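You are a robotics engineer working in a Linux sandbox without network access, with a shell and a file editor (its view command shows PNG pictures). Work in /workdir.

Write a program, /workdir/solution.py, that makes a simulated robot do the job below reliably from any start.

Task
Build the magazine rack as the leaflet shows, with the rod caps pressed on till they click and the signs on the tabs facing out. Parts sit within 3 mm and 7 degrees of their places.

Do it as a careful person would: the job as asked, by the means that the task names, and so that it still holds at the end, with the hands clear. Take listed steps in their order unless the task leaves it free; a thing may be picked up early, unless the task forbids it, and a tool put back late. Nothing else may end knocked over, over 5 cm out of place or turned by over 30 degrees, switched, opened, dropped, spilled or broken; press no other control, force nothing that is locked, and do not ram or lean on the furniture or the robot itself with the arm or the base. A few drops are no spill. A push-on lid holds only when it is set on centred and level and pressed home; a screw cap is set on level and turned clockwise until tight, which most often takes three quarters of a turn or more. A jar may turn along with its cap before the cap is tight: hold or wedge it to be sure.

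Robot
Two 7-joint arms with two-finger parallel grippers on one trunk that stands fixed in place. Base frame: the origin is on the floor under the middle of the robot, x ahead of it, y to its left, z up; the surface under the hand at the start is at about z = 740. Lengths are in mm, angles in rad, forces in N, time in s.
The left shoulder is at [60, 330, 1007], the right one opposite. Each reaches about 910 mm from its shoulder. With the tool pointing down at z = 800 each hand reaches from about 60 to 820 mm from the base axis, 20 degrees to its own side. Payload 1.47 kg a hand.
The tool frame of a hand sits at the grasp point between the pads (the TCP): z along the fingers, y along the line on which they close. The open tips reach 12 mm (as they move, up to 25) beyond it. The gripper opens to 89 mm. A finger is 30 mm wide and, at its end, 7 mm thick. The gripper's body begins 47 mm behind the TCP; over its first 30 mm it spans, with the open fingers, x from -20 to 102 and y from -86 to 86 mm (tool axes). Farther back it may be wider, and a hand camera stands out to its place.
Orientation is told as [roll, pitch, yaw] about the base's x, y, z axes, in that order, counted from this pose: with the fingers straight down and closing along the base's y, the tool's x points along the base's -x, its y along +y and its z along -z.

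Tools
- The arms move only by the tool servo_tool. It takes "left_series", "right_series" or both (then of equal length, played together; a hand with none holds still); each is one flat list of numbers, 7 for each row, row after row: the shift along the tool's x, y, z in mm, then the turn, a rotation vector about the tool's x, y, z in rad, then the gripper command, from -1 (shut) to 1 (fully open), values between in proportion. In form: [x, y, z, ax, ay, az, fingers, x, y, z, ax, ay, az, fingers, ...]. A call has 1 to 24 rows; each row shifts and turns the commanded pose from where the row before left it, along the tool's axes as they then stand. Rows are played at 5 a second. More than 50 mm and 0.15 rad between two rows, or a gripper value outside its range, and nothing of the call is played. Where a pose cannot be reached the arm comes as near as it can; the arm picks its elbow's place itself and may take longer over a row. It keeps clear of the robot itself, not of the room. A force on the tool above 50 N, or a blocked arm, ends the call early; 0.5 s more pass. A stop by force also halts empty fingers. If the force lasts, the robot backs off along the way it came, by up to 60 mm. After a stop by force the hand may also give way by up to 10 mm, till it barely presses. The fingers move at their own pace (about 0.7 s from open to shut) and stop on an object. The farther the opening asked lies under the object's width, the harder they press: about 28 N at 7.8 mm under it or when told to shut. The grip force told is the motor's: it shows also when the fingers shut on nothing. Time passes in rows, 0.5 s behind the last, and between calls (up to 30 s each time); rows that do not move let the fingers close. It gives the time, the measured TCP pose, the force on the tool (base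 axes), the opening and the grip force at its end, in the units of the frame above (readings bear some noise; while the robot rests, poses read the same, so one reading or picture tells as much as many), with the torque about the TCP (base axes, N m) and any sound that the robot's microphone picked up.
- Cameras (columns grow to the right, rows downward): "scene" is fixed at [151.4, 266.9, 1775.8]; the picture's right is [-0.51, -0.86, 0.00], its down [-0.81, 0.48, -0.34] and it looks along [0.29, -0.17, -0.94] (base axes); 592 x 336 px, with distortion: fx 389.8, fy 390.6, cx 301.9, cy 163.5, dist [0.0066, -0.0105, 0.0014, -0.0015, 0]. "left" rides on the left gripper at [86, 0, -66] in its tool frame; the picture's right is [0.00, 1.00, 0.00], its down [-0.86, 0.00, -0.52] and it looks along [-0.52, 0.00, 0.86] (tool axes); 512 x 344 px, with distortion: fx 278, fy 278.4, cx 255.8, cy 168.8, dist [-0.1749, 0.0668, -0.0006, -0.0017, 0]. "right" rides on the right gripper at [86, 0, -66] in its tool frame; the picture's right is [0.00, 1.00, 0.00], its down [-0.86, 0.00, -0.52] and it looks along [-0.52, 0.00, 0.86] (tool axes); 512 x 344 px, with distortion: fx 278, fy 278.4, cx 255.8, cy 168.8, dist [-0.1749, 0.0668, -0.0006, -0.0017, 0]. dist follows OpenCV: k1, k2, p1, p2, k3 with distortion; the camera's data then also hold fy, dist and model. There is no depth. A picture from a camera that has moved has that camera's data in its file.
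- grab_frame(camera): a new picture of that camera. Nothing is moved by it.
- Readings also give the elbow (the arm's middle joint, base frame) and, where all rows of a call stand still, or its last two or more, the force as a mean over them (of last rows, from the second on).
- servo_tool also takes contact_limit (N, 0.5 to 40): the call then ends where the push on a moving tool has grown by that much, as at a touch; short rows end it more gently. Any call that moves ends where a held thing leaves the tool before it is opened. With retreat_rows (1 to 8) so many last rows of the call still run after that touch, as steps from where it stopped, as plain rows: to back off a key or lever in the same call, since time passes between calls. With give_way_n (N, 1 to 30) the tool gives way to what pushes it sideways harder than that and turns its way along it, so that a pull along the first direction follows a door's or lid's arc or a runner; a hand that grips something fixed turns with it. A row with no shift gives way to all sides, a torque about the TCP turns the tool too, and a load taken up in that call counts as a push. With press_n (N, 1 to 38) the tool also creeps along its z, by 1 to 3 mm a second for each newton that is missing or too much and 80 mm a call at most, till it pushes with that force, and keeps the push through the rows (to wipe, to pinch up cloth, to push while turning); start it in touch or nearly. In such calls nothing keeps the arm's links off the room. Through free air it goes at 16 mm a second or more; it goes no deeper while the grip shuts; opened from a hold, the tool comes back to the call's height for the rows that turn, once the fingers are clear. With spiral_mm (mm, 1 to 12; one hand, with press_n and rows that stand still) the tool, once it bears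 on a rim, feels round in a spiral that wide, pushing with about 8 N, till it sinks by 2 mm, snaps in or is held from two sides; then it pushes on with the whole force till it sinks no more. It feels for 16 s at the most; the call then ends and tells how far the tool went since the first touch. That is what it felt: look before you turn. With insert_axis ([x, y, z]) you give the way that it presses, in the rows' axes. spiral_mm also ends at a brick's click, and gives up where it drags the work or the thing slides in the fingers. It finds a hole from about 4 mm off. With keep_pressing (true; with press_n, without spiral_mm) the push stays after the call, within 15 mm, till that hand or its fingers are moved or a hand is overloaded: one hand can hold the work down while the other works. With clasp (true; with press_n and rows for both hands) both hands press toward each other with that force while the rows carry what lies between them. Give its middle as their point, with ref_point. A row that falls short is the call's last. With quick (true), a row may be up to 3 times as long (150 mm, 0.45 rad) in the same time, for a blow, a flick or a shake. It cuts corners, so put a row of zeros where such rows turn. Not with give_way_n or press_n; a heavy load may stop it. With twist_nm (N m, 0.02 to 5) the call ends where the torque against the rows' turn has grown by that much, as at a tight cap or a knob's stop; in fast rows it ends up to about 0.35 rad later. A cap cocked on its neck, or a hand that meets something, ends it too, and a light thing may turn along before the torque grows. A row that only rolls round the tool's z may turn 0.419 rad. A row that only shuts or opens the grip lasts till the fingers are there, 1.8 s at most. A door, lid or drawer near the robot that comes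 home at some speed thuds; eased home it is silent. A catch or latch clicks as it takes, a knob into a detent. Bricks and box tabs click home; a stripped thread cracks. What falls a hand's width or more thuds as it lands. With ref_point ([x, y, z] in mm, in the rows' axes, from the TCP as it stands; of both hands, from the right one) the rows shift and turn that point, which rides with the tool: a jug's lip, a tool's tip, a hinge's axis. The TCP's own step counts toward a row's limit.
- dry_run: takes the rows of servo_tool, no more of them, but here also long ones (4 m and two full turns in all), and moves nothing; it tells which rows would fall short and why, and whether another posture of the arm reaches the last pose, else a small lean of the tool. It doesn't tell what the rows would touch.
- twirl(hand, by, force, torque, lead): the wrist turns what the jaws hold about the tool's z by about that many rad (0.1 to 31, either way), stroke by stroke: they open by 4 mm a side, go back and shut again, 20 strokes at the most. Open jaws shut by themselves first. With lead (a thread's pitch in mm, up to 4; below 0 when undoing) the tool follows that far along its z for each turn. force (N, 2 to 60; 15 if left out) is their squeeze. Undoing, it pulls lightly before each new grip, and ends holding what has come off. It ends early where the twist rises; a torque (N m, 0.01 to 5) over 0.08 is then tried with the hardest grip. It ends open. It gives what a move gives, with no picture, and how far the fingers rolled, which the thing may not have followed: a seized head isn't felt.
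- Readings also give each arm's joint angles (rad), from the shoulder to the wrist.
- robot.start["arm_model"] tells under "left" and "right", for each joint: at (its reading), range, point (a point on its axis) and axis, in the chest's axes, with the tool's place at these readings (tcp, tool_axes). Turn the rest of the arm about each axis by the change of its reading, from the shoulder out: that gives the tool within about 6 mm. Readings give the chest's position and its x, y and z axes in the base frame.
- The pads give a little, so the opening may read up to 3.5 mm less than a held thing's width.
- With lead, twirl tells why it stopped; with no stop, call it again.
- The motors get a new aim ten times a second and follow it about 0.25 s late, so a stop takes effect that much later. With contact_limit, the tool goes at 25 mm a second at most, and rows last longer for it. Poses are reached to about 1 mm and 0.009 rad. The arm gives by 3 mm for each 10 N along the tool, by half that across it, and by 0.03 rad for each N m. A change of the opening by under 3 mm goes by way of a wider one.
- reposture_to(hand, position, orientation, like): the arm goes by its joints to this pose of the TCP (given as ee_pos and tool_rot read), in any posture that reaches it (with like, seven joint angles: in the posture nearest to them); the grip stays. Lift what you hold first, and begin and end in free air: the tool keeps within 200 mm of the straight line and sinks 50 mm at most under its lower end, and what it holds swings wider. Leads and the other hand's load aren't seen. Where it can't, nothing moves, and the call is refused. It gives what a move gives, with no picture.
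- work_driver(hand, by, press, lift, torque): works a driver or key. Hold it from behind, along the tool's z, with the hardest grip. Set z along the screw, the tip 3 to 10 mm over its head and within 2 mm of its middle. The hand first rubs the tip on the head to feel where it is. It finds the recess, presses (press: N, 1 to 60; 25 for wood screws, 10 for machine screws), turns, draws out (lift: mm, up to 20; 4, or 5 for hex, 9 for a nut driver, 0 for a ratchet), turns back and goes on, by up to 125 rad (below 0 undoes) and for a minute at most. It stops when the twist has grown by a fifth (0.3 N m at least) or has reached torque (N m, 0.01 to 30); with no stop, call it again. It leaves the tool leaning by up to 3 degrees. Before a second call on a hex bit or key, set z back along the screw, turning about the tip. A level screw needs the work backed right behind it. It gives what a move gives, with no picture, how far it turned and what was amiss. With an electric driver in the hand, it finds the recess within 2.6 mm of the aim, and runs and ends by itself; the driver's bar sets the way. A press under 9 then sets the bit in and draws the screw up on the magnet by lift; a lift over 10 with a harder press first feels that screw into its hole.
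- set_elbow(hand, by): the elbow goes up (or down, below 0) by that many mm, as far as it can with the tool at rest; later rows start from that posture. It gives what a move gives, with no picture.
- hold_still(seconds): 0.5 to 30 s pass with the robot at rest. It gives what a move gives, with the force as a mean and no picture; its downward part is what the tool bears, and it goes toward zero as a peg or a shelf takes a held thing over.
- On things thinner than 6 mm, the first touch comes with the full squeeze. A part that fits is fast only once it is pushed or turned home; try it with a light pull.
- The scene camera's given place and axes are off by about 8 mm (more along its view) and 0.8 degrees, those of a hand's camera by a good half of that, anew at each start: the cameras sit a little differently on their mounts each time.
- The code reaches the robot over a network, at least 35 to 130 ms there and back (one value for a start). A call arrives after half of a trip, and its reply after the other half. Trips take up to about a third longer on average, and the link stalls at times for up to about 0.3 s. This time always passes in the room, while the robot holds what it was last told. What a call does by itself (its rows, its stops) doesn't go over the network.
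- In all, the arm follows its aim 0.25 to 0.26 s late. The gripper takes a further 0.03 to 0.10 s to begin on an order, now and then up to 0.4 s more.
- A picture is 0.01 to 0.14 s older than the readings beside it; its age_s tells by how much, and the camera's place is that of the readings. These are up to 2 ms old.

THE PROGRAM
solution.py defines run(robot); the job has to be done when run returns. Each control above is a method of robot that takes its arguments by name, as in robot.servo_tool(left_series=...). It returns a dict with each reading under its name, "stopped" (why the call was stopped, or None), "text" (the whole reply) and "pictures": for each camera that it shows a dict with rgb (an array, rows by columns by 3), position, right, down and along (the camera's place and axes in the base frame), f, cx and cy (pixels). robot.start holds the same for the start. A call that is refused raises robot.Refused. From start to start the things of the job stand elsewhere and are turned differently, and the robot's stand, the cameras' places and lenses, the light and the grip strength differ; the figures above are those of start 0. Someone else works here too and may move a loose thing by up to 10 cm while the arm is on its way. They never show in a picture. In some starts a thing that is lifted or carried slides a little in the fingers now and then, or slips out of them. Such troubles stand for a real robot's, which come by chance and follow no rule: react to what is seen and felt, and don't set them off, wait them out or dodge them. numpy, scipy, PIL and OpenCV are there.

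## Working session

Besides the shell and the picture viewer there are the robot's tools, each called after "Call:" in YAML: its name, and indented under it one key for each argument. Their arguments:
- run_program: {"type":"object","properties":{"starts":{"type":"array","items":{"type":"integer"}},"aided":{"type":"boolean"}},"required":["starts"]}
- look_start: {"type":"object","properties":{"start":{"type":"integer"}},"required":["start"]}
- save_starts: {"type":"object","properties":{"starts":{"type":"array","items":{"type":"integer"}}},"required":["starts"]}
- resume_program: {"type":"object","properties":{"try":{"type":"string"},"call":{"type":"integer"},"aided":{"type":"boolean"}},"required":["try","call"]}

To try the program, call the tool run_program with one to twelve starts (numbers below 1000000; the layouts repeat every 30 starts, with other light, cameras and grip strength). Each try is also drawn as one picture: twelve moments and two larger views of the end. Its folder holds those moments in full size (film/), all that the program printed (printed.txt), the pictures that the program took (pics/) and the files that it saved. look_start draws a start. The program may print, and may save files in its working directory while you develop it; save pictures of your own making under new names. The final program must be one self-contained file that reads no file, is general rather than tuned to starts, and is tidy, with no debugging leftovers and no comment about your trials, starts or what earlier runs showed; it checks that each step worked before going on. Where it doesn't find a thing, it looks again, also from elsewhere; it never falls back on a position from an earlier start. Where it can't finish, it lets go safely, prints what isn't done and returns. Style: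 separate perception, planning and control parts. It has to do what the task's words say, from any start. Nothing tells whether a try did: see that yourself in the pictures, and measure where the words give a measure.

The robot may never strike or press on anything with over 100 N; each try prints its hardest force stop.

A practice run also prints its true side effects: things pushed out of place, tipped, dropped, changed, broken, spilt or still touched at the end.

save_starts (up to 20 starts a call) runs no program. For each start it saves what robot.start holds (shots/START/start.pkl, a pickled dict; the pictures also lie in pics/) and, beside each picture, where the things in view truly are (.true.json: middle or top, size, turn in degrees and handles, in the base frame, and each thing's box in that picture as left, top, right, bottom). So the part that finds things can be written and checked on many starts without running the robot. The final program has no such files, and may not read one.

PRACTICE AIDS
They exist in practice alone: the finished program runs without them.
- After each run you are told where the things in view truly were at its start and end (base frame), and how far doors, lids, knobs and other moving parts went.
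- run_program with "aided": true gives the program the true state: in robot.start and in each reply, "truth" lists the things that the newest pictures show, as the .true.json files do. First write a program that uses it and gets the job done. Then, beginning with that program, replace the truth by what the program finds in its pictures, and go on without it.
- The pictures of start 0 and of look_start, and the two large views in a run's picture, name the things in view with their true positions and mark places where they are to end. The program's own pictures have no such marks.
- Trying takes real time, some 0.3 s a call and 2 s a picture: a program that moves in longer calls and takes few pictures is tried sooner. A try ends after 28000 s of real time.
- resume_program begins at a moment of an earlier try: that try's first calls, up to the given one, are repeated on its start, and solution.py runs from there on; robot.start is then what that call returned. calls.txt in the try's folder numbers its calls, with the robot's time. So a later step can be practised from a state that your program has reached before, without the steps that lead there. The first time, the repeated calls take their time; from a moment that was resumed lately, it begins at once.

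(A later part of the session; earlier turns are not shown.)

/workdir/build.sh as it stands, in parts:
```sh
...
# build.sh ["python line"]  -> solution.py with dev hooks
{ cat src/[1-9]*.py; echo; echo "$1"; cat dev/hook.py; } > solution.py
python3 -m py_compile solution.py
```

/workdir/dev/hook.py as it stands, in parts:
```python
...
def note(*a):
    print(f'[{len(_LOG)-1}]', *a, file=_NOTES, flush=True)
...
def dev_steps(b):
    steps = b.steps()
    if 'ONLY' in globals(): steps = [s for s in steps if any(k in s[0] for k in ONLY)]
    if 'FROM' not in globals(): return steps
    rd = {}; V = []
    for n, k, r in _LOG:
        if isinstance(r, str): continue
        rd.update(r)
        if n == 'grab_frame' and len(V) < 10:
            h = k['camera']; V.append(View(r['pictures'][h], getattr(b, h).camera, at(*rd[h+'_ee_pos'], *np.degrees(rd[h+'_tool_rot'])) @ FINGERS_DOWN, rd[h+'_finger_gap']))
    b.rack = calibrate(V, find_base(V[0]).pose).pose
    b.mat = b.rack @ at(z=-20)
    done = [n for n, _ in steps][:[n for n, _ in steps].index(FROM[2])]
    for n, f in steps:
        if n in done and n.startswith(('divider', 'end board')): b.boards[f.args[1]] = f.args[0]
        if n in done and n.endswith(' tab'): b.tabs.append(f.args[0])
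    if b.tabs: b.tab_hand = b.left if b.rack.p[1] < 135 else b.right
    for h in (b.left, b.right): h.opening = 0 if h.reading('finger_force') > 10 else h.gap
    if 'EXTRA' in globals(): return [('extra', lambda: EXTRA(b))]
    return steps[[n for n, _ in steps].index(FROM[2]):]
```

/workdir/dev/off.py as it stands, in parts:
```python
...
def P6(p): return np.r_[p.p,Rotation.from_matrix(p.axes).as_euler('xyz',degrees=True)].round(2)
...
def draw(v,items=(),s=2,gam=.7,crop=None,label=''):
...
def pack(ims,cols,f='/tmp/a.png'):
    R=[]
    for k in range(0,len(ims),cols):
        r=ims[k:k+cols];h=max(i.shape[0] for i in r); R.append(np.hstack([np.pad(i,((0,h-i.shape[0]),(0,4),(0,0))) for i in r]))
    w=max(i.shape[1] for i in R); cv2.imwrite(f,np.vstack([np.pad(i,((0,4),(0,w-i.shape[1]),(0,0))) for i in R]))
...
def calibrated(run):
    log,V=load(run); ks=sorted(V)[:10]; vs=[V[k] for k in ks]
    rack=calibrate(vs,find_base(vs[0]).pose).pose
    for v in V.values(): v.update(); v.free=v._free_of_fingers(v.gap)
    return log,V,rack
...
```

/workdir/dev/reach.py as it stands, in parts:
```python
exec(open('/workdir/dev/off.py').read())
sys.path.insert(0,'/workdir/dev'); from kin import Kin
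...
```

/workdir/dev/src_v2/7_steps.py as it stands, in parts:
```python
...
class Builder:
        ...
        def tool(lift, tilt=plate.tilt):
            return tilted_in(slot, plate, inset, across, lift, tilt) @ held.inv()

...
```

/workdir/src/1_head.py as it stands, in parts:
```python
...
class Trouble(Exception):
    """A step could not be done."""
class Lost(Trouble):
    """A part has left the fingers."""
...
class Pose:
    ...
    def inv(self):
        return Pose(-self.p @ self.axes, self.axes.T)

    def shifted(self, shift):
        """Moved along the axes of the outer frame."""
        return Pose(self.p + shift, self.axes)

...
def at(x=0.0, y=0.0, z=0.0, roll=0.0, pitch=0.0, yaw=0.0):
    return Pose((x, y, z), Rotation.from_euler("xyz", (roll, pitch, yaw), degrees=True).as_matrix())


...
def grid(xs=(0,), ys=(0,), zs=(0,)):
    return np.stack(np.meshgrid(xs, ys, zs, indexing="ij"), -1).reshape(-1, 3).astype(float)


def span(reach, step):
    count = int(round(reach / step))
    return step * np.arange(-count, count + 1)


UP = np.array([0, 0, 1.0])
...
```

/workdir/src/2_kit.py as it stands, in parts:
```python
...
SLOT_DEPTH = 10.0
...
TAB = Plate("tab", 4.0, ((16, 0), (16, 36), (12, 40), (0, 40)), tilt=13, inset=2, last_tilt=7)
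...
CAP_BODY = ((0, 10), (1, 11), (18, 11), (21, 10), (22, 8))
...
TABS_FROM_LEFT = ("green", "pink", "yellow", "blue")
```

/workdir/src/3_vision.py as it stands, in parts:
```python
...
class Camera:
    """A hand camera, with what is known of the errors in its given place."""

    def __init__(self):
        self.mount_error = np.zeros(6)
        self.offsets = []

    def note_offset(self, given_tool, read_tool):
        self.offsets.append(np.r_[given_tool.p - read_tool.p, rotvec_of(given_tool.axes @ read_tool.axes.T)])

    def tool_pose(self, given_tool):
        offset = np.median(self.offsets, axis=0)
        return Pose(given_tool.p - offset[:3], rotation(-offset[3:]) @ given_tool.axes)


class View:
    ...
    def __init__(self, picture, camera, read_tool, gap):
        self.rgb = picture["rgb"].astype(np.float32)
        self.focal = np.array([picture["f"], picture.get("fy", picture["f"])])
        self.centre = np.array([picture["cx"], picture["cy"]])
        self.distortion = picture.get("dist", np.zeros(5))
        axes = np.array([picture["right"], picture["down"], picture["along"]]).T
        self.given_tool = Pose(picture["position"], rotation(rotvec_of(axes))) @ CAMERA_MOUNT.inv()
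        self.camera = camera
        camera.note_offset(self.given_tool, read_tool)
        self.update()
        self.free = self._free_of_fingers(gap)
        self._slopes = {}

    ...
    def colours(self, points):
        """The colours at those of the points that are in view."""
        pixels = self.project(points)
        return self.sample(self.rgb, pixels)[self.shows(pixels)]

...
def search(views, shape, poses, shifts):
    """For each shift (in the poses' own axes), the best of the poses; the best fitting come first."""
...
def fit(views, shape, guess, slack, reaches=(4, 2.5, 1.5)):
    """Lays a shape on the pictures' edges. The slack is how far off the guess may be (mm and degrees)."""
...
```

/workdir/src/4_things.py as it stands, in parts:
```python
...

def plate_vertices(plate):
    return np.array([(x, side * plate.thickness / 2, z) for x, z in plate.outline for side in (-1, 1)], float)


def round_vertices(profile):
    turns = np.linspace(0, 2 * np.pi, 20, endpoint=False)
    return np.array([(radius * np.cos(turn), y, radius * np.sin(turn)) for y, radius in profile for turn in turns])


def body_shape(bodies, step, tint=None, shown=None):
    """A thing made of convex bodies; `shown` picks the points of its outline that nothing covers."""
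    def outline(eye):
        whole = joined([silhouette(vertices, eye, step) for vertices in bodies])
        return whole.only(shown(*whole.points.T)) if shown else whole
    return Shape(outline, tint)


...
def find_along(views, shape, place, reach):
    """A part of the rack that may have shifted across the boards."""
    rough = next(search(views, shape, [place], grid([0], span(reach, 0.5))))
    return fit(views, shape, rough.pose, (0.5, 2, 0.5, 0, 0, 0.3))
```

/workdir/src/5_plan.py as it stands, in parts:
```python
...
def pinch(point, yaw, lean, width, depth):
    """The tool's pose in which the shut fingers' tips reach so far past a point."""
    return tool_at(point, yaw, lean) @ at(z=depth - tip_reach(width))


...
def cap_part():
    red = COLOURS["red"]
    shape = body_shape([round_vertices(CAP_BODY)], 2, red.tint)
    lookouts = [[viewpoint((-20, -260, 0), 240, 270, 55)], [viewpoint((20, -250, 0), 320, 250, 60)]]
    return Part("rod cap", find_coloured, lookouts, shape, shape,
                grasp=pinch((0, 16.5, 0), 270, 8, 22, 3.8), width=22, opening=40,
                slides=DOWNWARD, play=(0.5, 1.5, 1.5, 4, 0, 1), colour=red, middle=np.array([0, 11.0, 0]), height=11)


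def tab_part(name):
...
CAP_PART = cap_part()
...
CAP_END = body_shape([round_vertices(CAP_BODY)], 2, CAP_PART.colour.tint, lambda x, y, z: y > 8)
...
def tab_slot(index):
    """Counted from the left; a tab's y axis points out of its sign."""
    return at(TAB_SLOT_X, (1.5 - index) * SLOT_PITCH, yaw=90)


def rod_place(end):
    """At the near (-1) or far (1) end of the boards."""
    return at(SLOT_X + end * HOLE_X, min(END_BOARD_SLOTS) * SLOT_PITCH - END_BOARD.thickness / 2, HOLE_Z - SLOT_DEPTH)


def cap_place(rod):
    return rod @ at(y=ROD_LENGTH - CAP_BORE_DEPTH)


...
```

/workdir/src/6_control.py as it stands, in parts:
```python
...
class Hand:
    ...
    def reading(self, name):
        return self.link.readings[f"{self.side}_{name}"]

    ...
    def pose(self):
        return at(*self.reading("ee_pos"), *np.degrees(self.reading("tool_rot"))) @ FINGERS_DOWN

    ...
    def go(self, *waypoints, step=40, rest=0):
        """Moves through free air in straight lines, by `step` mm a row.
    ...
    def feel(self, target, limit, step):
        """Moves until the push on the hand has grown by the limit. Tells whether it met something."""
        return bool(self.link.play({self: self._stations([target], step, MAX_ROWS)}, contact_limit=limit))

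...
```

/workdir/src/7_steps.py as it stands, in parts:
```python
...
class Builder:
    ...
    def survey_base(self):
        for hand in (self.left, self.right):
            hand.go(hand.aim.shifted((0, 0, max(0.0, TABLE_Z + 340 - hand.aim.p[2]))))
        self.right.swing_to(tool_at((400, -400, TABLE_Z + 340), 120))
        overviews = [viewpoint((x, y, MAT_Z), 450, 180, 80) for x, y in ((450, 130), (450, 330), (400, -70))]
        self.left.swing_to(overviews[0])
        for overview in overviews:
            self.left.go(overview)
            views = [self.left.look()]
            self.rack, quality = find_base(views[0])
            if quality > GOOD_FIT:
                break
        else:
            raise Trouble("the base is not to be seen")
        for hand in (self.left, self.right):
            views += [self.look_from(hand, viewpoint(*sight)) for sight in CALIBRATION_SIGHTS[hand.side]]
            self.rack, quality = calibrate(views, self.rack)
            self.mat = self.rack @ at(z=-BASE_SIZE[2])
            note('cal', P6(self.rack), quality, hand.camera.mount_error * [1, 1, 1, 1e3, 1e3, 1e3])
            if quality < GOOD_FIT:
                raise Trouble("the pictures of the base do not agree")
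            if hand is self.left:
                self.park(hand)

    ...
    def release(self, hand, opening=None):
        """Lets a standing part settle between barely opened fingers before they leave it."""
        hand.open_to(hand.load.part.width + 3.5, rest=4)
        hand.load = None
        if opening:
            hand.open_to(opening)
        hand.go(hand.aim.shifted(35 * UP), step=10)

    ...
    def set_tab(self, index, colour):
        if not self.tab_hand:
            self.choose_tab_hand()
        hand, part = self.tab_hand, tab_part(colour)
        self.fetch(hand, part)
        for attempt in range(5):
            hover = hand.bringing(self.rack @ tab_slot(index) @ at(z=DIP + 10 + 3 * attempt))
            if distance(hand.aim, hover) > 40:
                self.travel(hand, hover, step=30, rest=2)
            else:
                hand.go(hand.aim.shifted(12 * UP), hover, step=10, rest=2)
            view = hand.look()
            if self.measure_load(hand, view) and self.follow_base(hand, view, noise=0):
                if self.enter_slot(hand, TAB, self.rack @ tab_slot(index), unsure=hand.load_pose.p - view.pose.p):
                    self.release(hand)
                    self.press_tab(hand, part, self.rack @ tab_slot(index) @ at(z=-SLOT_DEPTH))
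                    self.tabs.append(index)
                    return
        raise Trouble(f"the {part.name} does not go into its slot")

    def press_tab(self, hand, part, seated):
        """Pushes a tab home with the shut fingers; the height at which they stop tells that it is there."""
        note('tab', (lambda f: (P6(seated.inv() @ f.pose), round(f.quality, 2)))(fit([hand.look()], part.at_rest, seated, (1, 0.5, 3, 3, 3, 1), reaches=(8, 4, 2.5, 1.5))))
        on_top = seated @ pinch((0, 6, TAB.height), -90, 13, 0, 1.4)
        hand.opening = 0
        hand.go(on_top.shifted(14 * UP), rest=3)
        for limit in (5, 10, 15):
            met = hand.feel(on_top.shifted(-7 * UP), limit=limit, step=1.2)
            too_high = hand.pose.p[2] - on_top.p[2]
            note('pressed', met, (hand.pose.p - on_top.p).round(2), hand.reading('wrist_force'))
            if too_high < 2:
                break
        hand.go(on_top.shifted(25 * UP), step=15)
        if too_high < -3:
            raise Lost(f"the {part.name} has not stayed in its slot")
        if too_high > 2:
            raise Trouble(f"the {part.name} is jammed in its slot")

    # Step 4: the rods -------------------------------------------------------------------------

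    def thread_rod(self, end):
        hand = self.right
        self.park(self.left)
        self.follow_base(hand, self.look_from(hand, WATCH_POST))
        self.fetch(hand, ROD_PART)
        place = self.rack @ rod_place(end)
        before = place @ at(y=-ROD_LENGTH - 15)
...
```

View /tmp/a.png

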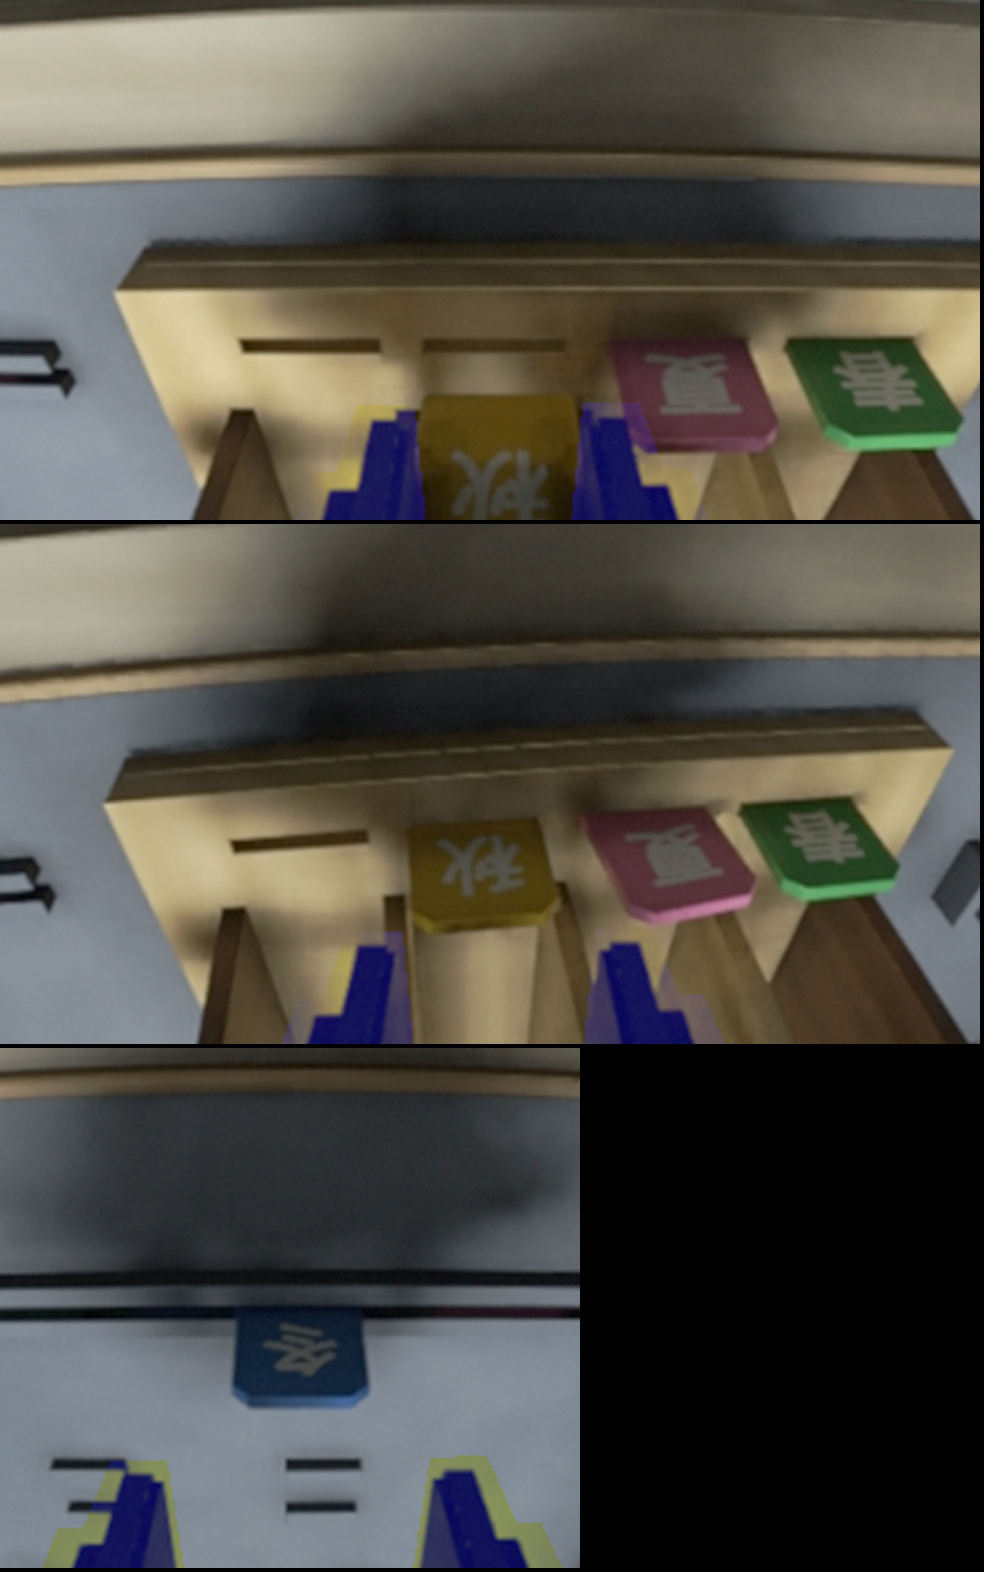

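```bash
cd /workdir && cat > dev/colourset.py <<'E'
exec(open('/workdir/dev/off.py').read())
import re
TABY={'pink':-165,'blue':-228,'green':-291,'yellow':-354}
def dataset(runs):
    D=[]
    for run in runs:
        log,V,rack=calibrated(run); mat=rack@at(z=-20); ks=sorted(V)
        ring=mat@np.r_[grid(np.arange(-150,151,20),(-125,-140,125,140))]
        grey={}
        for side in('left','right'):
            c=np.concatenate([V[k].colours(ring) for k in ks[:10] if V[k].side==side]); c=c[c.sum(1)>60]
            grey[side]=np.median(c/c.mean(1,keepdims=True),axis=0)
        step='';seen=set()
        for l in open(f'/workdir/runs/{run}/notes.txt'):
            if '=====' in l: step=l.split('=====')[1].strip()
            if not l.startswith('['): continue
            k=int(l[1:l.index(']')])
            if k<ks[0]: continue
            k=max(j for j in ks if j<=k); v=V[k]; kind=None
            if k in seen: continue
            if 'tab' in step and ('] cand' in l or '] close' in l):
                for c in (TABY if 'cand' in l else [step.split()[0]]):
                    if TABS_FROM_LEFT.index(c)>=TABS_FROM_LEFT.index(step.split()[0]): D.append((run,k,l.split()[1]+' '+c,v,grey[v.side],mat@at(-110,TABY[c],0,yaw=90),mat))
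                seen.add(k)
            elif 'cap' in step and '] close' in l:
                x=[float(t) for t in re.search(r'cap \[([^\]]*)',l).group(1).split()]; D.append((run,k,'close cap',v,grey[v.side],rack@at(*x),mat)); seen.add(k)
            elif 'cap' in step and '] held' in l: D.append((run,k,'held cap',v,grey[v.side],v.tool@CAP_PART.grasp.inv(),mat)); seen.add(k)
            elif '  rod -1' in l:
                v=V[max(j for j in ks if j<k)]
                for e in(-1,1): D.append((run,k,f'end cap',v,grey[v.side],cap_place(rack@rod_place(e))@at(z=-.7),mat))
    return D
E
cat > /tmp/t1.py <<'E'
exec(open('dev/colourset.py').read())
D=dataset(['017_start3','018_start4','018_start20','019_start20','020_start4','020_start20','020_start1','020_start10'])
pickle.dump([(r,k,n,v.rgb,g) for r,k,n,v,g,p,m in D],open('/tmp/D.pk','wb'))
R={}
for run,k,name,v,g,p,mat in D:
    raw=v.rgb; out=[]
    for wb in (0,1):
        v.rgb=raw/np.float32(g) if wb else raw; v._slopes={}
        kind,c=name.split(); part=CAP_PART if c=='cap' else tab_part(c)
        if kind=='end': f=find_along([v],CAP_END,p,16)
        elif kind=='held': f=fit([v],part.carried,p,part.play,reaches=(6,4,2.5,1.5))
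        else: f=fit([v],part.at_rest,p,(1.5,1.5,.3,0,0,1))
        px=v.colours(f.pose@(part.middle+grid((-6,0,6),[0],(0,4,8)))); hsv=cv2.cvtColor(np.float32(px)[None],cv2.COLOR_RGB2HSV)[0] if len(px) else np.zeros((1,3))
        out.append((f.quality,P6(p.inv()@f.pose)[1],(np.median((hsv[:,0]+60)%360)-60),np.median(hsv[:,1])))
    v.rgb=raw; v._slopes={}
    R.setdefault(name,[]).append(out)
for n,r in sorted(R.items()):
    r=np.array(r); print(n,len(r))
    for wb in(0,1): print('   ',wb,'q min/med %.2f %.2f'%(r[:,wb,0].min(),np.median(r[:,wb,0])),'dy %.2f±%.2f'%(r[:,wb,1].mean(),r[:,wb,1].std()),'hue %.0f..%.0f sat %.2f..%.2f'%(r[:,wb,2].min(),r[:,wb,2].max(),r[:,wb,3].min(),r[:,wb,3].max()))
print({(r,v.side):g.round(2).tolist() for r,k,n,v,g,p,m in D})
E
python3 /tmp/t1.py
```

```text
cand blue 21
    0 q min/med 0.91 0.98 dy -0.21±0.69 hue 209..218 sat 0.63..0.82
    1 q min/med 0.93 1.00 dy -0.19±0.67 hue 213..218 sat 0.60..0.80
cand green 10
    0 q min/med 0.00 0.91 dy -0.34±0.47 hue 111..180 sat 0.09..0.57
    1 q min/med 0.00 0.97 dy -0.31±0.45 hue 111..214 sat 0.01..0.53
cand pink 13
    0 q min/med 0.95 1.00 dy -0.62±0.63 hue -17..2 sat 0.38..0.46
    1 q min/med 0.91 1.00 dy -0.61±0.61 hue -13..-5 sat 0.42..0.48
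cand yellow 15
    0 q min/med 0.82 0.86 dy -0.50±0.60 hue 39..46 sat 0.67..0.88
    1 q min/med 0.82 0.86 dy -0.52±0.60 hue 39..41 sat 0.70..0.88
close blue 5
    0 q min/med 0.63 0.65 dy 0.26±0.25 hue 212..219 sat 0.61..0.78
    1 q min/med 0.98 1.00 dy 0.13±0.17 hue 210..219 sat 0.60..0.78
close cap 16
    0 q min/med 0.85 0.97 dy 0.60±0.47 hue 3..7 sat 0.75..0.87
    1 q min/med 0.85 0.98 dy 0.58±0.46 hue 3..6 sat 0.79..0.86
close green 5
    0 q min/med 0.65 0.80 dy -0.23±0.29 hue 83..113 sat 0.15..0.28
    1 q min/med 0.87 0.98 dy -0.32±0.36 hue 75..90 sat 0.20..0.25
close pink 3
    0 q min/med 0.98 1.00 dy -0.08±0.34 hue 17..36 sat 0.10..0.24
    1 q min/med 0.89 0.98 dy -0.04±0.29 hue 20..23 sat 0.24..0.25
close yellow 2
    0 q min/med 1.00 1.00 dy 0.25±0.32 hue 39..44 sat 0.83..0.87
    1 q min/med 0.98 0.99 dy 0.18±0.38 hue 39..40 sat 0.86..0.87
end cap 16
    0 q min/med 0.85 1.00 dy -0.46±0.75 hue 3..8 sat 0.62..0.80
    1 q min/med 0.69 1.00 dy -0.82±0.91 hue 4..5 sat 0.68..0.80
held cap 16
    0 q min/med 0.47 0.69 dy 0.96±0.61 hue 0..6 sat 0.80..0.90
    1 q min/med 0.47 0.71 dy 1.10±0.60 hue 2..6 sat 0.81..0.90
{('017_start3', 'left'): [1.0, 0.9900000095367432, 1.0], ('018_start4', 'left'): [1.0199999809265137, 1.0299999713897705, 0.9399999976158142], ('018_start20', 'left'): [0.9200000166893005, 1.0199999809265137, 1.059999942779541], ('018_start20', 'right'): [0.949999988079071, 1.0399999618530273, 1.0199999809265137], ('019_start20', 'left'): [0.9200000166893005, 1.0199999809265137, 1.059999942779541], ('019_start20', 'right'): [0.949999988079071, 1.0399999618530273, 1.0199999809265137], ('020_start4', 'left'): [1.0199999809265137, 1.0299999713897705, 0.9399999976158142], ('020_start20', 'left'): [0.9200000166893005, 1.0199999809265137, 1.059999942779541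], ('020_start20', 'right'): [0.949999988079071, 1.0399999618530273, 1.0199999809265137], ('020_start1', 'left'): [0.9700000286102295, 1.0, 1.0199999809265137], ('020_start10', 'left'): [0.9200000166893005, 1.0, 1.0800000429153442]}
```

```bash
cd /workdir && cat > /tmp/t1.py <<'E'
exec(open('dev/colourset.py').read())
D=dataset(['018_start4','020_start20','020_start1','020_start10'])
ims=[]
for run,k,name,v,g,p,mat in D:
    if name!='held cap': continue
    v.rgb=v.rgb/np.float32(g)
    f=fit([v],CAP_PART.carried,p,CAP_PART.play,reaches=(6,4,2.5,1.5))
    sh=body_shape([round_vertices(CAP_BODY)],2)
    f2=fit([v],sh,p,CAP_PART.play,reaches=(6,4,2.5,1.5))
    print(run,k,P6(p.inv()@f.pose),round(f.quality,2),P6(p.inv()@f2.pose),round(f2.quality,2))
    ims.append(draw(v,[(CAP_PART.carried,f.pose),(sh,f2.pose)],s=4,crop=16,label=f'{run} {f.quality:.2f}'))
pack(ims,4)
E
python3 /tmp/t1.py
```

```text
018_start4 252 [ 0.1   0.67  0.87 -0.61 -0.   -0.41] 0.47 [-0.    0.45  0.7  -1.23 -0.01 -1.01] 0.84
018_start4 287 [ 0.02  1.59  1.2  -0.45 -0.   -0.53] 0.68 [ 0.39  1.25  1.11 -2.44  0.03  1.41] 0.9
020_start20 347 [ 0.35  1.27  0.12 -1.77  0.01  0.34] 0.65 [ 0.3   0.61  0.08 -5.36  0.03  0.63] 0.97
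020_start20 391 [ 0.18  0.71  0.97  0.42 -0.    0.45] 0.59 [ 0.34  0.45  0.77 -0.35  0.    0.82] 0.84
020_start1 412 [-0.04  0.48 -0.19 -2.81 -0.   -0.  ] 0.78 [-0.18  0.69 -0.15 -2.81 -0.01 -0.52] 0.91
020_start1 444 [-0.03  2.25 -0.18  0.14 -0.    0.46] 0.81 [ 0.14  1.76 -0.2  -2.69  0.01  0.37] 0.9
020_start10 428 [-0.17  1.16  0.61 -2.82 -0.01 -0.28] 0.83 [-0.21  0.99  0.51 -3.51 -0.01 -0.37] 0.93
020_start10 472 [-0.12  1.76  0.52 -1.21  0.    0.45] 0.74 [ 0.09  0.86  0.05 -2.93  0.02  0.91] 0.91
```

View /tmp/a.png

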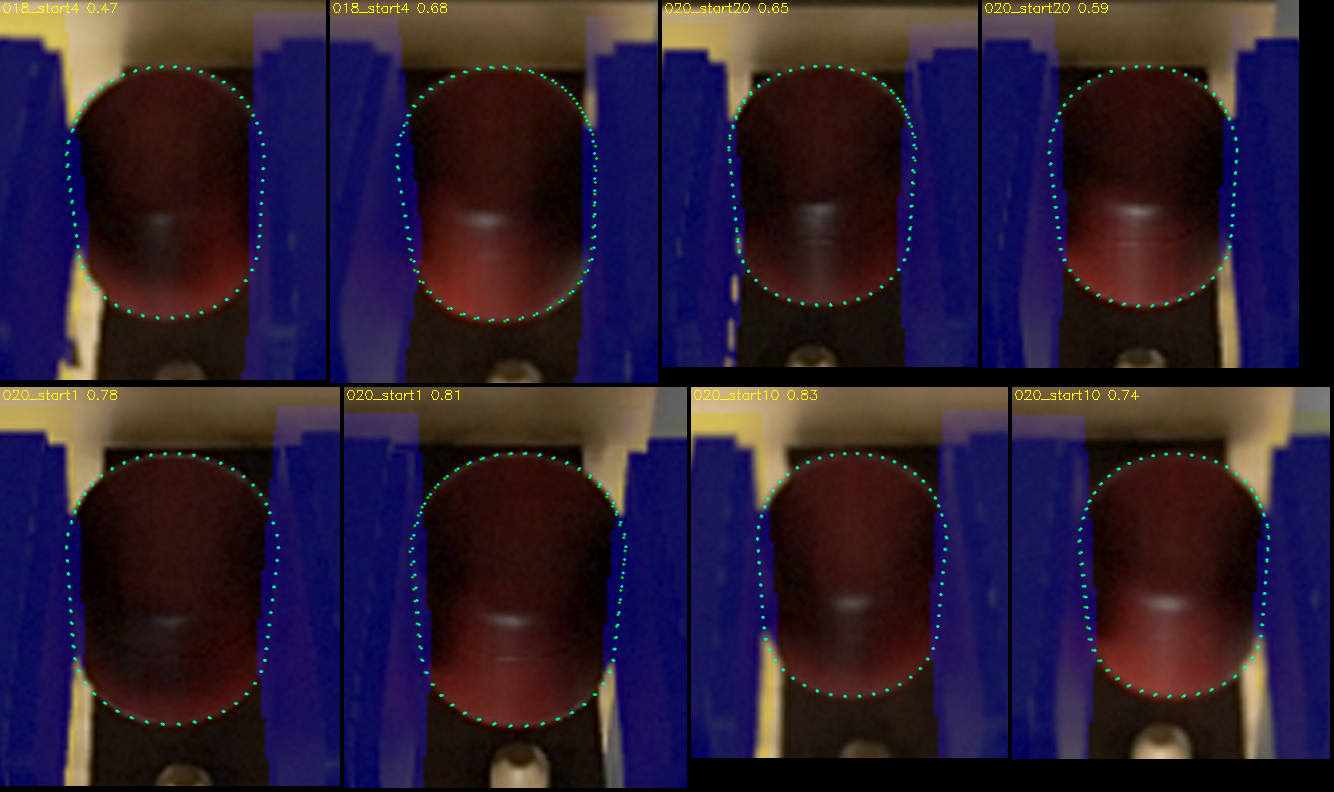

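```bash
cd /workdir && python3 - <<'E'
def sub(f,a,b):
    s=open(f).read(); assert s.count(a)==1,(f,a); open(f,'w').write(s.replace(a,b))
f='src/3_vision.py'
sub(f,'''    """A hand camera, with what is known of the errors in its given place."""
''','''    """A hand camera, with what is known of the errors in its given place and of its colour cast."""
''')
sub(f,'''        self.offsets = []
''','''        self.offsets = []
        self.grey = np.ones(3, np.float32)
''')
sub(f,'''picture["rgb"].astype(np.float32)''','''picture["rgb"].astype(np.float32) / camera.grey''')
f='src/4_things.py'
sub(f,'''def plate_vertices''','''def grey_of_mat(views, mat):
    """The colour in which pictures show the grey project board beside the base."""
    beside = mat @ grid(span(150, 20), (-140, -125, 125, 140))
    colours = np.concatenate([view.colours(beside) for view in views])
    colours = colours[colours.sum(1) > 60]
    return np.median(colours / colours.mean(1, keepdims=True), axis=0)


def plate_vertices''')
f='src/5_plan.py'
sub(f,'''    shape = body_shape([round_vertices(CAP_BODY)], 2, red.tint)
''','''    body = [round_vertices(CAP_BODY)]
''')
sub(f,'''lookouts, shape, shape,''','''lookouts, body_shape(body, 2, red.tint), body_shape(body, 2),''')
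sub(f,'''play=(0.5, 1.5, 1.5, 4, 0, 1)''','''play=(0.5, 1.5, 1.5, 2, 0, 1)''')
f='src/7_steps.py'
sub(f,'''                raise Trouble("the pictures of the base do not agree")
''','''                raise Trouble("the pictures of the base do not agree")
            hand.camera.grey = grey_of_mat([view for view in views if view.camera is hand.camera], self.mat)
''')
s=open(f).read()
a=s.index('                    self.release(hand)\n'); b=s.index('    # Step 4')
s=s[:a]+'''                    self.release(hand)
                    if not self.press_tab(index):
                        raise Lost(f"the {part.name} has not stayed in its slot")
                    self.tabs.append(index)
                    if index and not self.press_tab(index - 1):
                        raise Trouble("the tab beside it has left its slot")
                    return
        raise Trouble(f"the {part.name} does not go into its slot")

    def press_tab(self, index):
        """Pushes a tab home with the shut fingers. The height at which they stop tells whether it is there."""
        hand = self.tab_hand
        on_top = self.rack @ tab_slot(index) @ pinch((0, 6, TAB.height - SLOT_DEPTH), -90, 13, 0, 1.4)
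        hand.opening = 0
        hand.go(on_top.shifted(22 * UP), on_top.shifted(12 * UP), step=15, rest=2)
        for limit in (5, 10, 15):
            met = hand.feel(on_top.shifted(-7 * UP), limit=limit, step=1.2)
            too_high = hand.pose.p[2] - on_top.p[2]
            note('pressed', index, met, (hand.pose.p - on_top.p).round(2), hand.reading('wrist_force'))
            if too_high < 1.3:
                break
        hand.go(on_top.shifted(22 * UP), step=15)
        if too_high > 2.5:
            raise Trouble("a tab is jammed in its slot")
        return too_high > -3

'''+s[b:]
open(f,'w').write(s)
sub('dev/hook.py','''    b.mat = b.rack @ at(z=-20)
''','''    b.mat = b.rack @ at(z=-20)
    for h in (b.left, b.right): h.camera.grey = grey_of_mat([v for v in V if v.camera is h.camera], b.mat)
''')
E
for r in 020_start20 020_start10; do k=$(grep "Looking again" runs/$r/notes.txt | sed 's/\[\([0-9]*\).*/\1/'); sed -n "$((k-4)),$((k+1))p" runs/$r/trace.txt; echo; done
for r in 020_start4 020_start20 020_start1 020_start10; do echo $r; grep -E "=====|held|seated|rod (True|False)|level blocked" runs/$r/notes.txt | sed 's/^\[[0-9]*\] //' | tr '\n' ' ' | sed 's/=====/\n/g; s/  */ /g' | cut -c1-330 | head -11; done; ./build.sh ""
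```

```text
88 servo  t136.0 l n2 [514.4, 323.8, 878.2] [  0.3  -0.1 180. ] F[-0.2, 0.4, -0.1] T[0.03, 0.0, 0.0] g6.1 e1295
89 servo  t137.2 l n3 [514.2, 324.4, 904.3] [  0.3  -0.1 179.9] F[-0.3, -0.6, -1.3] T[0.01, -0.01, 0.01] g6.1 e1300
90 servo  t139.1 l n10 [515.8, 312.1, 1054.0] [  0.5   0.1 179.5] F[1.2, -3.6, -0.2] T[0.26, 0.04, -0.02] g0.0 e1303 stopped in row 7 (left hand): the held thing left the tool; the commanded pose is now the measured one
91 servo  t140.6 l n2 [515.2, 316.9, 1053.4] [   0.4    0.3 -179.8] F[-0.4, 0.8, -0.1] T[-0.03, -0.02, -0.02] g22.0 e1304
92 servo  t141.7 l n2 [515.3, 316.9, 1053.4] [   0.4    0.3 -179.8] F[0.4, -0.3, 0.3] T[-0.04, 0.0, -0.03] g22.0 e1304
93 servo  t142.5 r n1 [527.2, -29.0, 1124.7] [ -0.1 -18.8  90.3] F[0.3, 0.2, 0.2] T[0.02, 0.0, 0.0] g88.7 e1289

138 servo {'contact_limit': 5} t205.1 l n8 [515.2, 270.7, 914.3] [   0.1    0.1 -179.9] F[0.6, 0.0, 0.4] T[-0.01, -0.01, 0.01] g21.8 e1298
139 servo  t206.9 l n2 [515.1, 270.7, 914.2] [   0.     0.1 -179.9] F[-0.3, 1.1, 0.6] T[0.02, -0.03, -0.03] g6.0 e1298
140 servo  t208.2 l n3 [515.6, 270.5, 939.1] [   0.1    0.1 -179.9] F[0.9, 0.0, 0.5] T[-0.01, 0.0, -0.04] g0.2 e1301
141 servo  t209.4 l n2 [515.6, 270.4, 939.2] [   0.1    0.1 -179.9] F[0.1, 0.1, 0.2] T[0.02, -0.04, -0.02] g22.0 e1301
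142 servo  t210.4 l n2 [515.6, 270.4, 939.1] [   0.1    0.1 -179.9] F[-0.7, -1.5, 0.5] T[0.02, 0.01, 0.01] g22.0 e1301
143 servo  t211.2 r n1 [527.3, -128.9, 1124.7] [ -0.1 -18.8  90.3] F[0.5, -0.4, -0.1] T[-0.02, -0.01, -0.01] g88.6 e1300

020_start4

 finding the base 
 divider 1 held [ 0.53 0.15 1.31 -0.46 0.16 -0.03] 0.87 seated [ -0.31 1.15 -10.85 0.02 0.1 0.18] [2.4, 0.2, 8.6] [0.05, 0.27, -0.04] 
 divider 2 held [ 0.78 0.21 1.57 -0.52 0.17 -0.06] 0.88 seated [-0.29 -0.03 -9.28 0.25 0.11 0.12] [2.4, 0.9, 1.5] [0.09, -0.02, 0.03] 
 divider 3 held [ 0.01 0.14 0.73 -0.4 0.13 -0.05] 0.9 seated [-0.06 0.91 -9.22 0.13 0.13 0.12] [0.4, -0.6, 0.2] [-0.02, 0.09, 0.04] 
 end board 1 held [ 0.2 -0.1 -0.3 0.19 0.22 -0.01] 0.81 seated [ 0.27 0.46 -10.71 0.02 0.1 0.05] [3.5, -0.1, 3.7] [0.05, 0.19, 0.01] 
 end board 2 held [ 0.85 -0.08 -1.19 0.08 0.1 -0.01] 0.87 seated [ 1.7 -1.28 -6.02 -0.09 -0.02 -0.24] [-2.4, 1.1, 1.8] [0.18, -0.09, 0.19] held [-0.12 -0.12 -4.26 0.13 0.08 0. ] 0.86 held [-0.86 -0.05 -0.18 0.07 0.39 -0.01] 0.82 seated [ 0.13 -0.84 -10.71 -0.55 0.06 0.1 ] [3.4, 0.4, 5.3] [0.06, 0.27, 0.0] 
 near rod held [-0.35 -0.81 0.27 -0.31 -0. -0.56] 0.71 rod False [ 0.61 0.14 -0.1 0.17 -0.26 0.1 ] [0.2, 1.1, -0.2] [0.02, -0.02, 0.01] 
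 far rod held [-0.54 -0.63 0.27 -0.27 -0. -0.09] 0.74 rod False [-0.49 -0.48 -0.22 -0.13 -0. 0. ] [0.3, 0.1, 0.6] [0.02, 0.02, 0.0] 
 near cap held [-0.1 -0.89 1.88 -2.12 -0.02 -1.13] 0.69 
 far cap held [ 0.4 1.19 1.16 -1.75 0.01 0.7 ] 0.88 
020_start20

 finding the base 
 divider 1 held [ 0.19 0.18 1.83 -0.44 0.07 -0.02] 0.75 seated [ -0.4 0.17 -10.46 0.27 0.07 -0.15] [-0.4, 0.3, 6.6] [0.05, 0.24, 0.0] 
 divider 2 held [ 0.52 0.26 1.84 -0.64 0.08 -0.01] 0.75 seated [-0.87 0.69 -8.63 0.15 0.08 -0.04] [3.0, -0.2, -0.5] [-0.05, -0.11, 0.05] 
 divider 3 held [ 0.37 0.21 0.82 -0.58 0.09 -0.02] 0.86 seated [-0.61 -0.75 -8.8 -0.13 0.09 -0.08] [0.8, -0.1, 0.0] [0.03, -0.02, 0.0] 
 end board 1 held [ 1.51 -0.15 -1.04 0.27 -0.04 0.01] 0.6 seated [ -0.66 0.54 -10.24 0.09 -0.04 -0.04] [-0.5, 0.5, 7.0] [0.07, 0.23, 0.0] 
 end board 2 held [-0.17 -0.08 -0.54 0.19 0.01 0.02] 0.78 seated [ -0.92 -0.83 -10.61 -0.13 0.23 -0.08] [0.5, 0.9, -0.1] [0.04, -0.07, 0.0] 
 near rod held [-0.09 -0.89 -0.61 -0.28 -0. -0.32] 0.74 rod False [-0.17 -1.18 1.55 -0.04 -0.12 0.27] [-0.4, -0.7, 0.2] [0.0, -0.02, 0.0] 
 far rod held [-0.13 -0.89 -0.18 -0.19 -0. -0.31] 0.74 rod False [-0.83 -0.93 -0.02 -0.16 -0.02 -0.19] [-0.4, -0.4, 0.8] [0.01, -0.01, 0.0] 
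 near cap held [ 0.48 1.03 1.34 -1.38 0. 0.24] 0.65 
 far cap held [ 0.57 1.19 0.85 -1.27 0.01 1.17] 0.59 
020_start1

 finding the base 
 divider 1 held [ 0.16 0.21 1.95 -0.52 0.12 -0.01] 0.67 seated [ -0.41 -0.9 -10.64 -0.25 0. 0.12] [0.8, 0.9, 8.3] [0.09, 0.24, -0.1] 
 divider 2 held [ 0.74 0.13 1.92 -0.34 0.06 -0.02] 0.8 seated [-0.12 0.19 -8.2 0.09 -0. 0.07] [0.2, 0.6, 0.6] [0.04, 0.04, -0.01] 
 divider 3 held [-0.45 0.16 2.19 -0.41 0.21 -0.04] 0.78 seated [ -0.38 0.29 -10.7 0.26 0.1 0.01] [0.8, 0.6, 6.4] [0.05, 0.19, 0.0] 
 end board 1 held [ 0.04 -0.07 0.23 0.23 -0.05 0.01] 0.64 seated [-0.56 -1.57 -9.84 -0.02 0.06 -0.05] [-0.4, -0.4, 1.1] [0.0, -0.01, 0.03] 
 end board 2 held [ 2.35 -0.05 -0.42 0.05 -0.09 0.03] 0.8 seated [ 0.11 0.53 -9.94 -0.02 0.2 -0.06] [1.6, 0.3, 0.3] [-0.01, -0.03, -0.05] 
 near rod held [-0.15 -0.36 -0.21 -0.22 -0. -0.01] 0.72 rod True [ 2.39 -51.81 -0.02 0.14 -0.02 0.09] [0.1, 0.3, 0.8] [0.02, 0.0, 0.03] held [-0.55 -0.67 0.43 0.6 -0. 0.46] 0.73 rod False [-0.38 0.6 1.04 -0.06 0.09 0.02] [-0.2, -0.2, -0.5] [-0.01, 0.01, -0.03] 
 far rod held [-0.46 -0.77 -0.57 -0.26 -0. -0.46] 0.74 rod False [ 0.1 -0.51 0.72 0.13 0.19 -0.15] [0.1, 0.1, 0.4] [0.01, 0.0, -0.02] 
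 near cap held [-0.19 0.8 0.85 -1.97 -0.02 -0.91] 0.78 
 far cap held [ 0.09 1.84 1.19 -1.66 0.01 0.75] 0.77 
020_start10

 finding the base 
 divider 1 held [ 0.01 0.13 1.3 -0.35 -0.02 -0.04] 0.9 seated [-0.18 0.59 -8.65 0.1 0.27 -0.1 ] [1.0, -0.3, -0.2] [-0.04, -0.1, -0.04] 
 divider 2 held [ 1.57 0.18 1.29 -0.41 -0.3 -0.06] 0.73 seated [-1.29 -0.06 -9.08 -0.01 0.05 -0.1 ] [0.9, 1.1, 7.8] [0.09, 0.19, -0.01] 
 divider 3 held [ 0.11 0.16 1.03 -0.39 0.07 -0. ] 0.85 seated [ 0.04 -0.47 -8.32 -0.01 -0.04 -0.1 ] [0.3, -0.1, 0.8] [-0.02, 0.06, -0.01] 
 end board 1 held [-1.03 -0.11 0.2 0.32 0.09 -0.05] 0.76 seated [-0.57 -1.56 -9.4 -0.18 -0.02 0.01] [2.3, 0.7, 6.1] [0.12, 0.26, -0.04] 
 end board 2 held [ 0.7 -0.03 0.26 0.11 0.06 -0.02] 0.82 seated [ 0.59 -0.15 -9.81 0.27 -0.17 -0.1 ] [-0.5, 0.9, 6.2] [0.08, 0.06, 0.0] 
 near rod held [-0.18 -0.87 -0.73 0.03 -0. 0.01] 0.76 rod False [-0.52 0.41 2.05 0.21 -0.36 -0.17] [0.2, 0.0, -0.2] [-0.02, 0.0, 0.01] 
 far rod held [-0.46 -0.93 -0.55 0.12 0. -0.19] 0.75 rod False [-0.28 -4.12 0.94 -0.17 -0.05 0.29] [0.5, 1.0, 0.7] [-0.01, -0.01, 0.0] held [ 0.39 -0.44 0.44 0.57 0. -0.15] 0.77 rod True [ 2.75 -76.87 -0.49 -0.06 0. -0.24] [-0.8, -0.1, 1.0] [0.02, -0.05, 0.03] held [-0.32 -0.57 0.2 0.57 -0. 0.8 ] 0.77 rod False [ 0.39 -0.53 0.24
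 near cap held [-0.08 1.42 0.67 -2.94 -0.01 -0.3 ] 0.81 
 far cap held [ 0.23 0.51 1.04 -2.74 0.03 1.14] 0.7 
```

```bash
cd /workdir && ls && wc -l src/*.py && cat build.sh && cat dev/hook.py
```

```text
__pycache__
build.sh
dev
pics
runs
shots
solution.py
src
start0
survey.py
  102 src/1_head.py
   55 src/2_kit.py
  255 src/3_vision.py
  278 src/4_things.py
  168 src/5_plan.py
  157 src/6_control.py
  480 src/7_steps.py
 1495 total
#!/bin/bash
# build.sh ["python line"]  -> solution.py with dev hooks
{ cat src/[1-9]*.py; echo; echo "$1"; cat dev/hook.py; } > solution.py
python3 -m py_compile solution.py


# ===== development hooks =====
import pickle as _pk, sys as _sys
np.set_printoptions(precision=2, suppress=True, linewidth=200)
def P6(p): return np.r_[p.p, Rotation.from_matrix(p.axes).as_euler('xyz', degrees=True)].round(2)
_LOG = []
class _Spy:
    def __init__(s, r):
        s.old = []; s._r = r; s.start = r.start; s.Refused = r.Refused; s.f = open('trace.txt', 'w')
        if 'FROM' in globals():
            _LOG.extend(_pk.load(open(f'/workdir/runs/{FROM[0]}/log.pk', 'rb'))[:FROM[1] + 1]); s.start = {}
            for o in _LOG:
                if not isinstance(o[2], str): s.start.update(o[2])
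        else: _LOG.append(('start', {}, s.start))
    def __getattr__(s, n):
        def call(**k):
            if len(_LOG) < len(s.old):
                o = s.old[len(_LOG)]; assert o[0] == n, ('replay differs', len(_LOG), o[0], n)
                _LOG.append(o)
                if isinstance(o[2], str): raise s.Refused(o[2])
                return o[2]
            try: rep = getattr(s._r, n)(**k)
            except s.Refused as e:
                _LOG.append((n, k, str(e))); print(len(_LOG) - 1, n, 'REFUSED', e, file=s.f, flush=True); raise
            _LOG.append((n, k, rep))
            hs = [h for h in ('left', 'right') if h + '_series' in k or k.get('hand') == h]
            o = {a: b for a, b in k.items() if 'series' not in a and a not in ('position', 'orientation', 'like', 'hand')}
            line = f"{len(_LOG)-1} {n[:5]} {o or ''}"
            for h in hs:
                if h + '_ee_pos' in rep:
                    line += f" t{rep['time_s']} {h[0]} n{len(k.get(h+'_series',[]))//7} {rep[h+'_ee_pos']} {np.degrees(rep[h+'_tool_rot']).round(1)} F{rep[h+'_wrist_force']} T{rep[h+'_torque']} g{rep[h+'_finger_gap']} e{rep[h+'_elbow'][2]:.0f}"
            ex = [l for l in rep.get('text', '').split('\n') if not l.startswith(('left_', 'right_', 'chest', 'time_s', 'taken', 'left joints', 'right joints'))]
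            print(line, *ex, file=s.f, flush=True)
            return rep
        return call
def note(*a):
    print(f'[{len(_LOG)-1}]', *a, file=_NOTES, flush=True)
_NOTES = open('notes.txt', 'w') if 'OFFLINE' not in globals() else _sys.stdout
_run = run
def run(robot):
    try: _run(_Spy(robot))
    finally: _pk.dump(_LOG, open('log.pk', 'wb'))
def dev_steps(b):
    steps = b.steps()
    if 'ONLY' in globals(): steps = [s for s in steps if any(k in s[0] for k in ONLY)]
    if 'FROM' not in globals(): return steps
    rd = {}; V = []
    for n, k, r in _LOG:
        if isinstance(r, str): continue
        rd.update(r)
        if n == 'grab_frame' and len(V) < 10:
            h = k['camera']; V.append(View(r['pictures'][h], getattr(b, h).camera, at(*rd[h+'_ee_pos'], *np.degrees(rd[h+'_tool_rot'])) @ FINGERS_DOWN, rd[h+'_finger_gap']))
    b.rack = calibrate(V, find_base(V[0]).pose).pose
    b.mat = b.rack @ at(z=-20)
    for h in (b.left, b.right): h.camera.grey = grey_of_mat([v for v in V if v.camera is h.camera], b.mat)
    done = [n for n, _ in steps][:[n for n, _ in steps].index(FROM[2])]
    for n, f in steps:
        if n in done and n.startswith(('divider', 'end board')): b.boards[f.args[1]] = f.args[0]
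        if n in done and n.endswith(' tab'): b.tabs.append(f.args[0])
    if b.tabs: b.tab_hand = b.left if b.rack.p[1] < 135 else b.right
    for h in (b.left, b.right): h.opening = 0 if h.reading('finger_force') > 10 else h.gap
    if 'EXTRA' in globals(): return [('extra', lambda: EXTRA(b))]
    return steps[[n for n, _ in steps].index(FROM[2]):]
```

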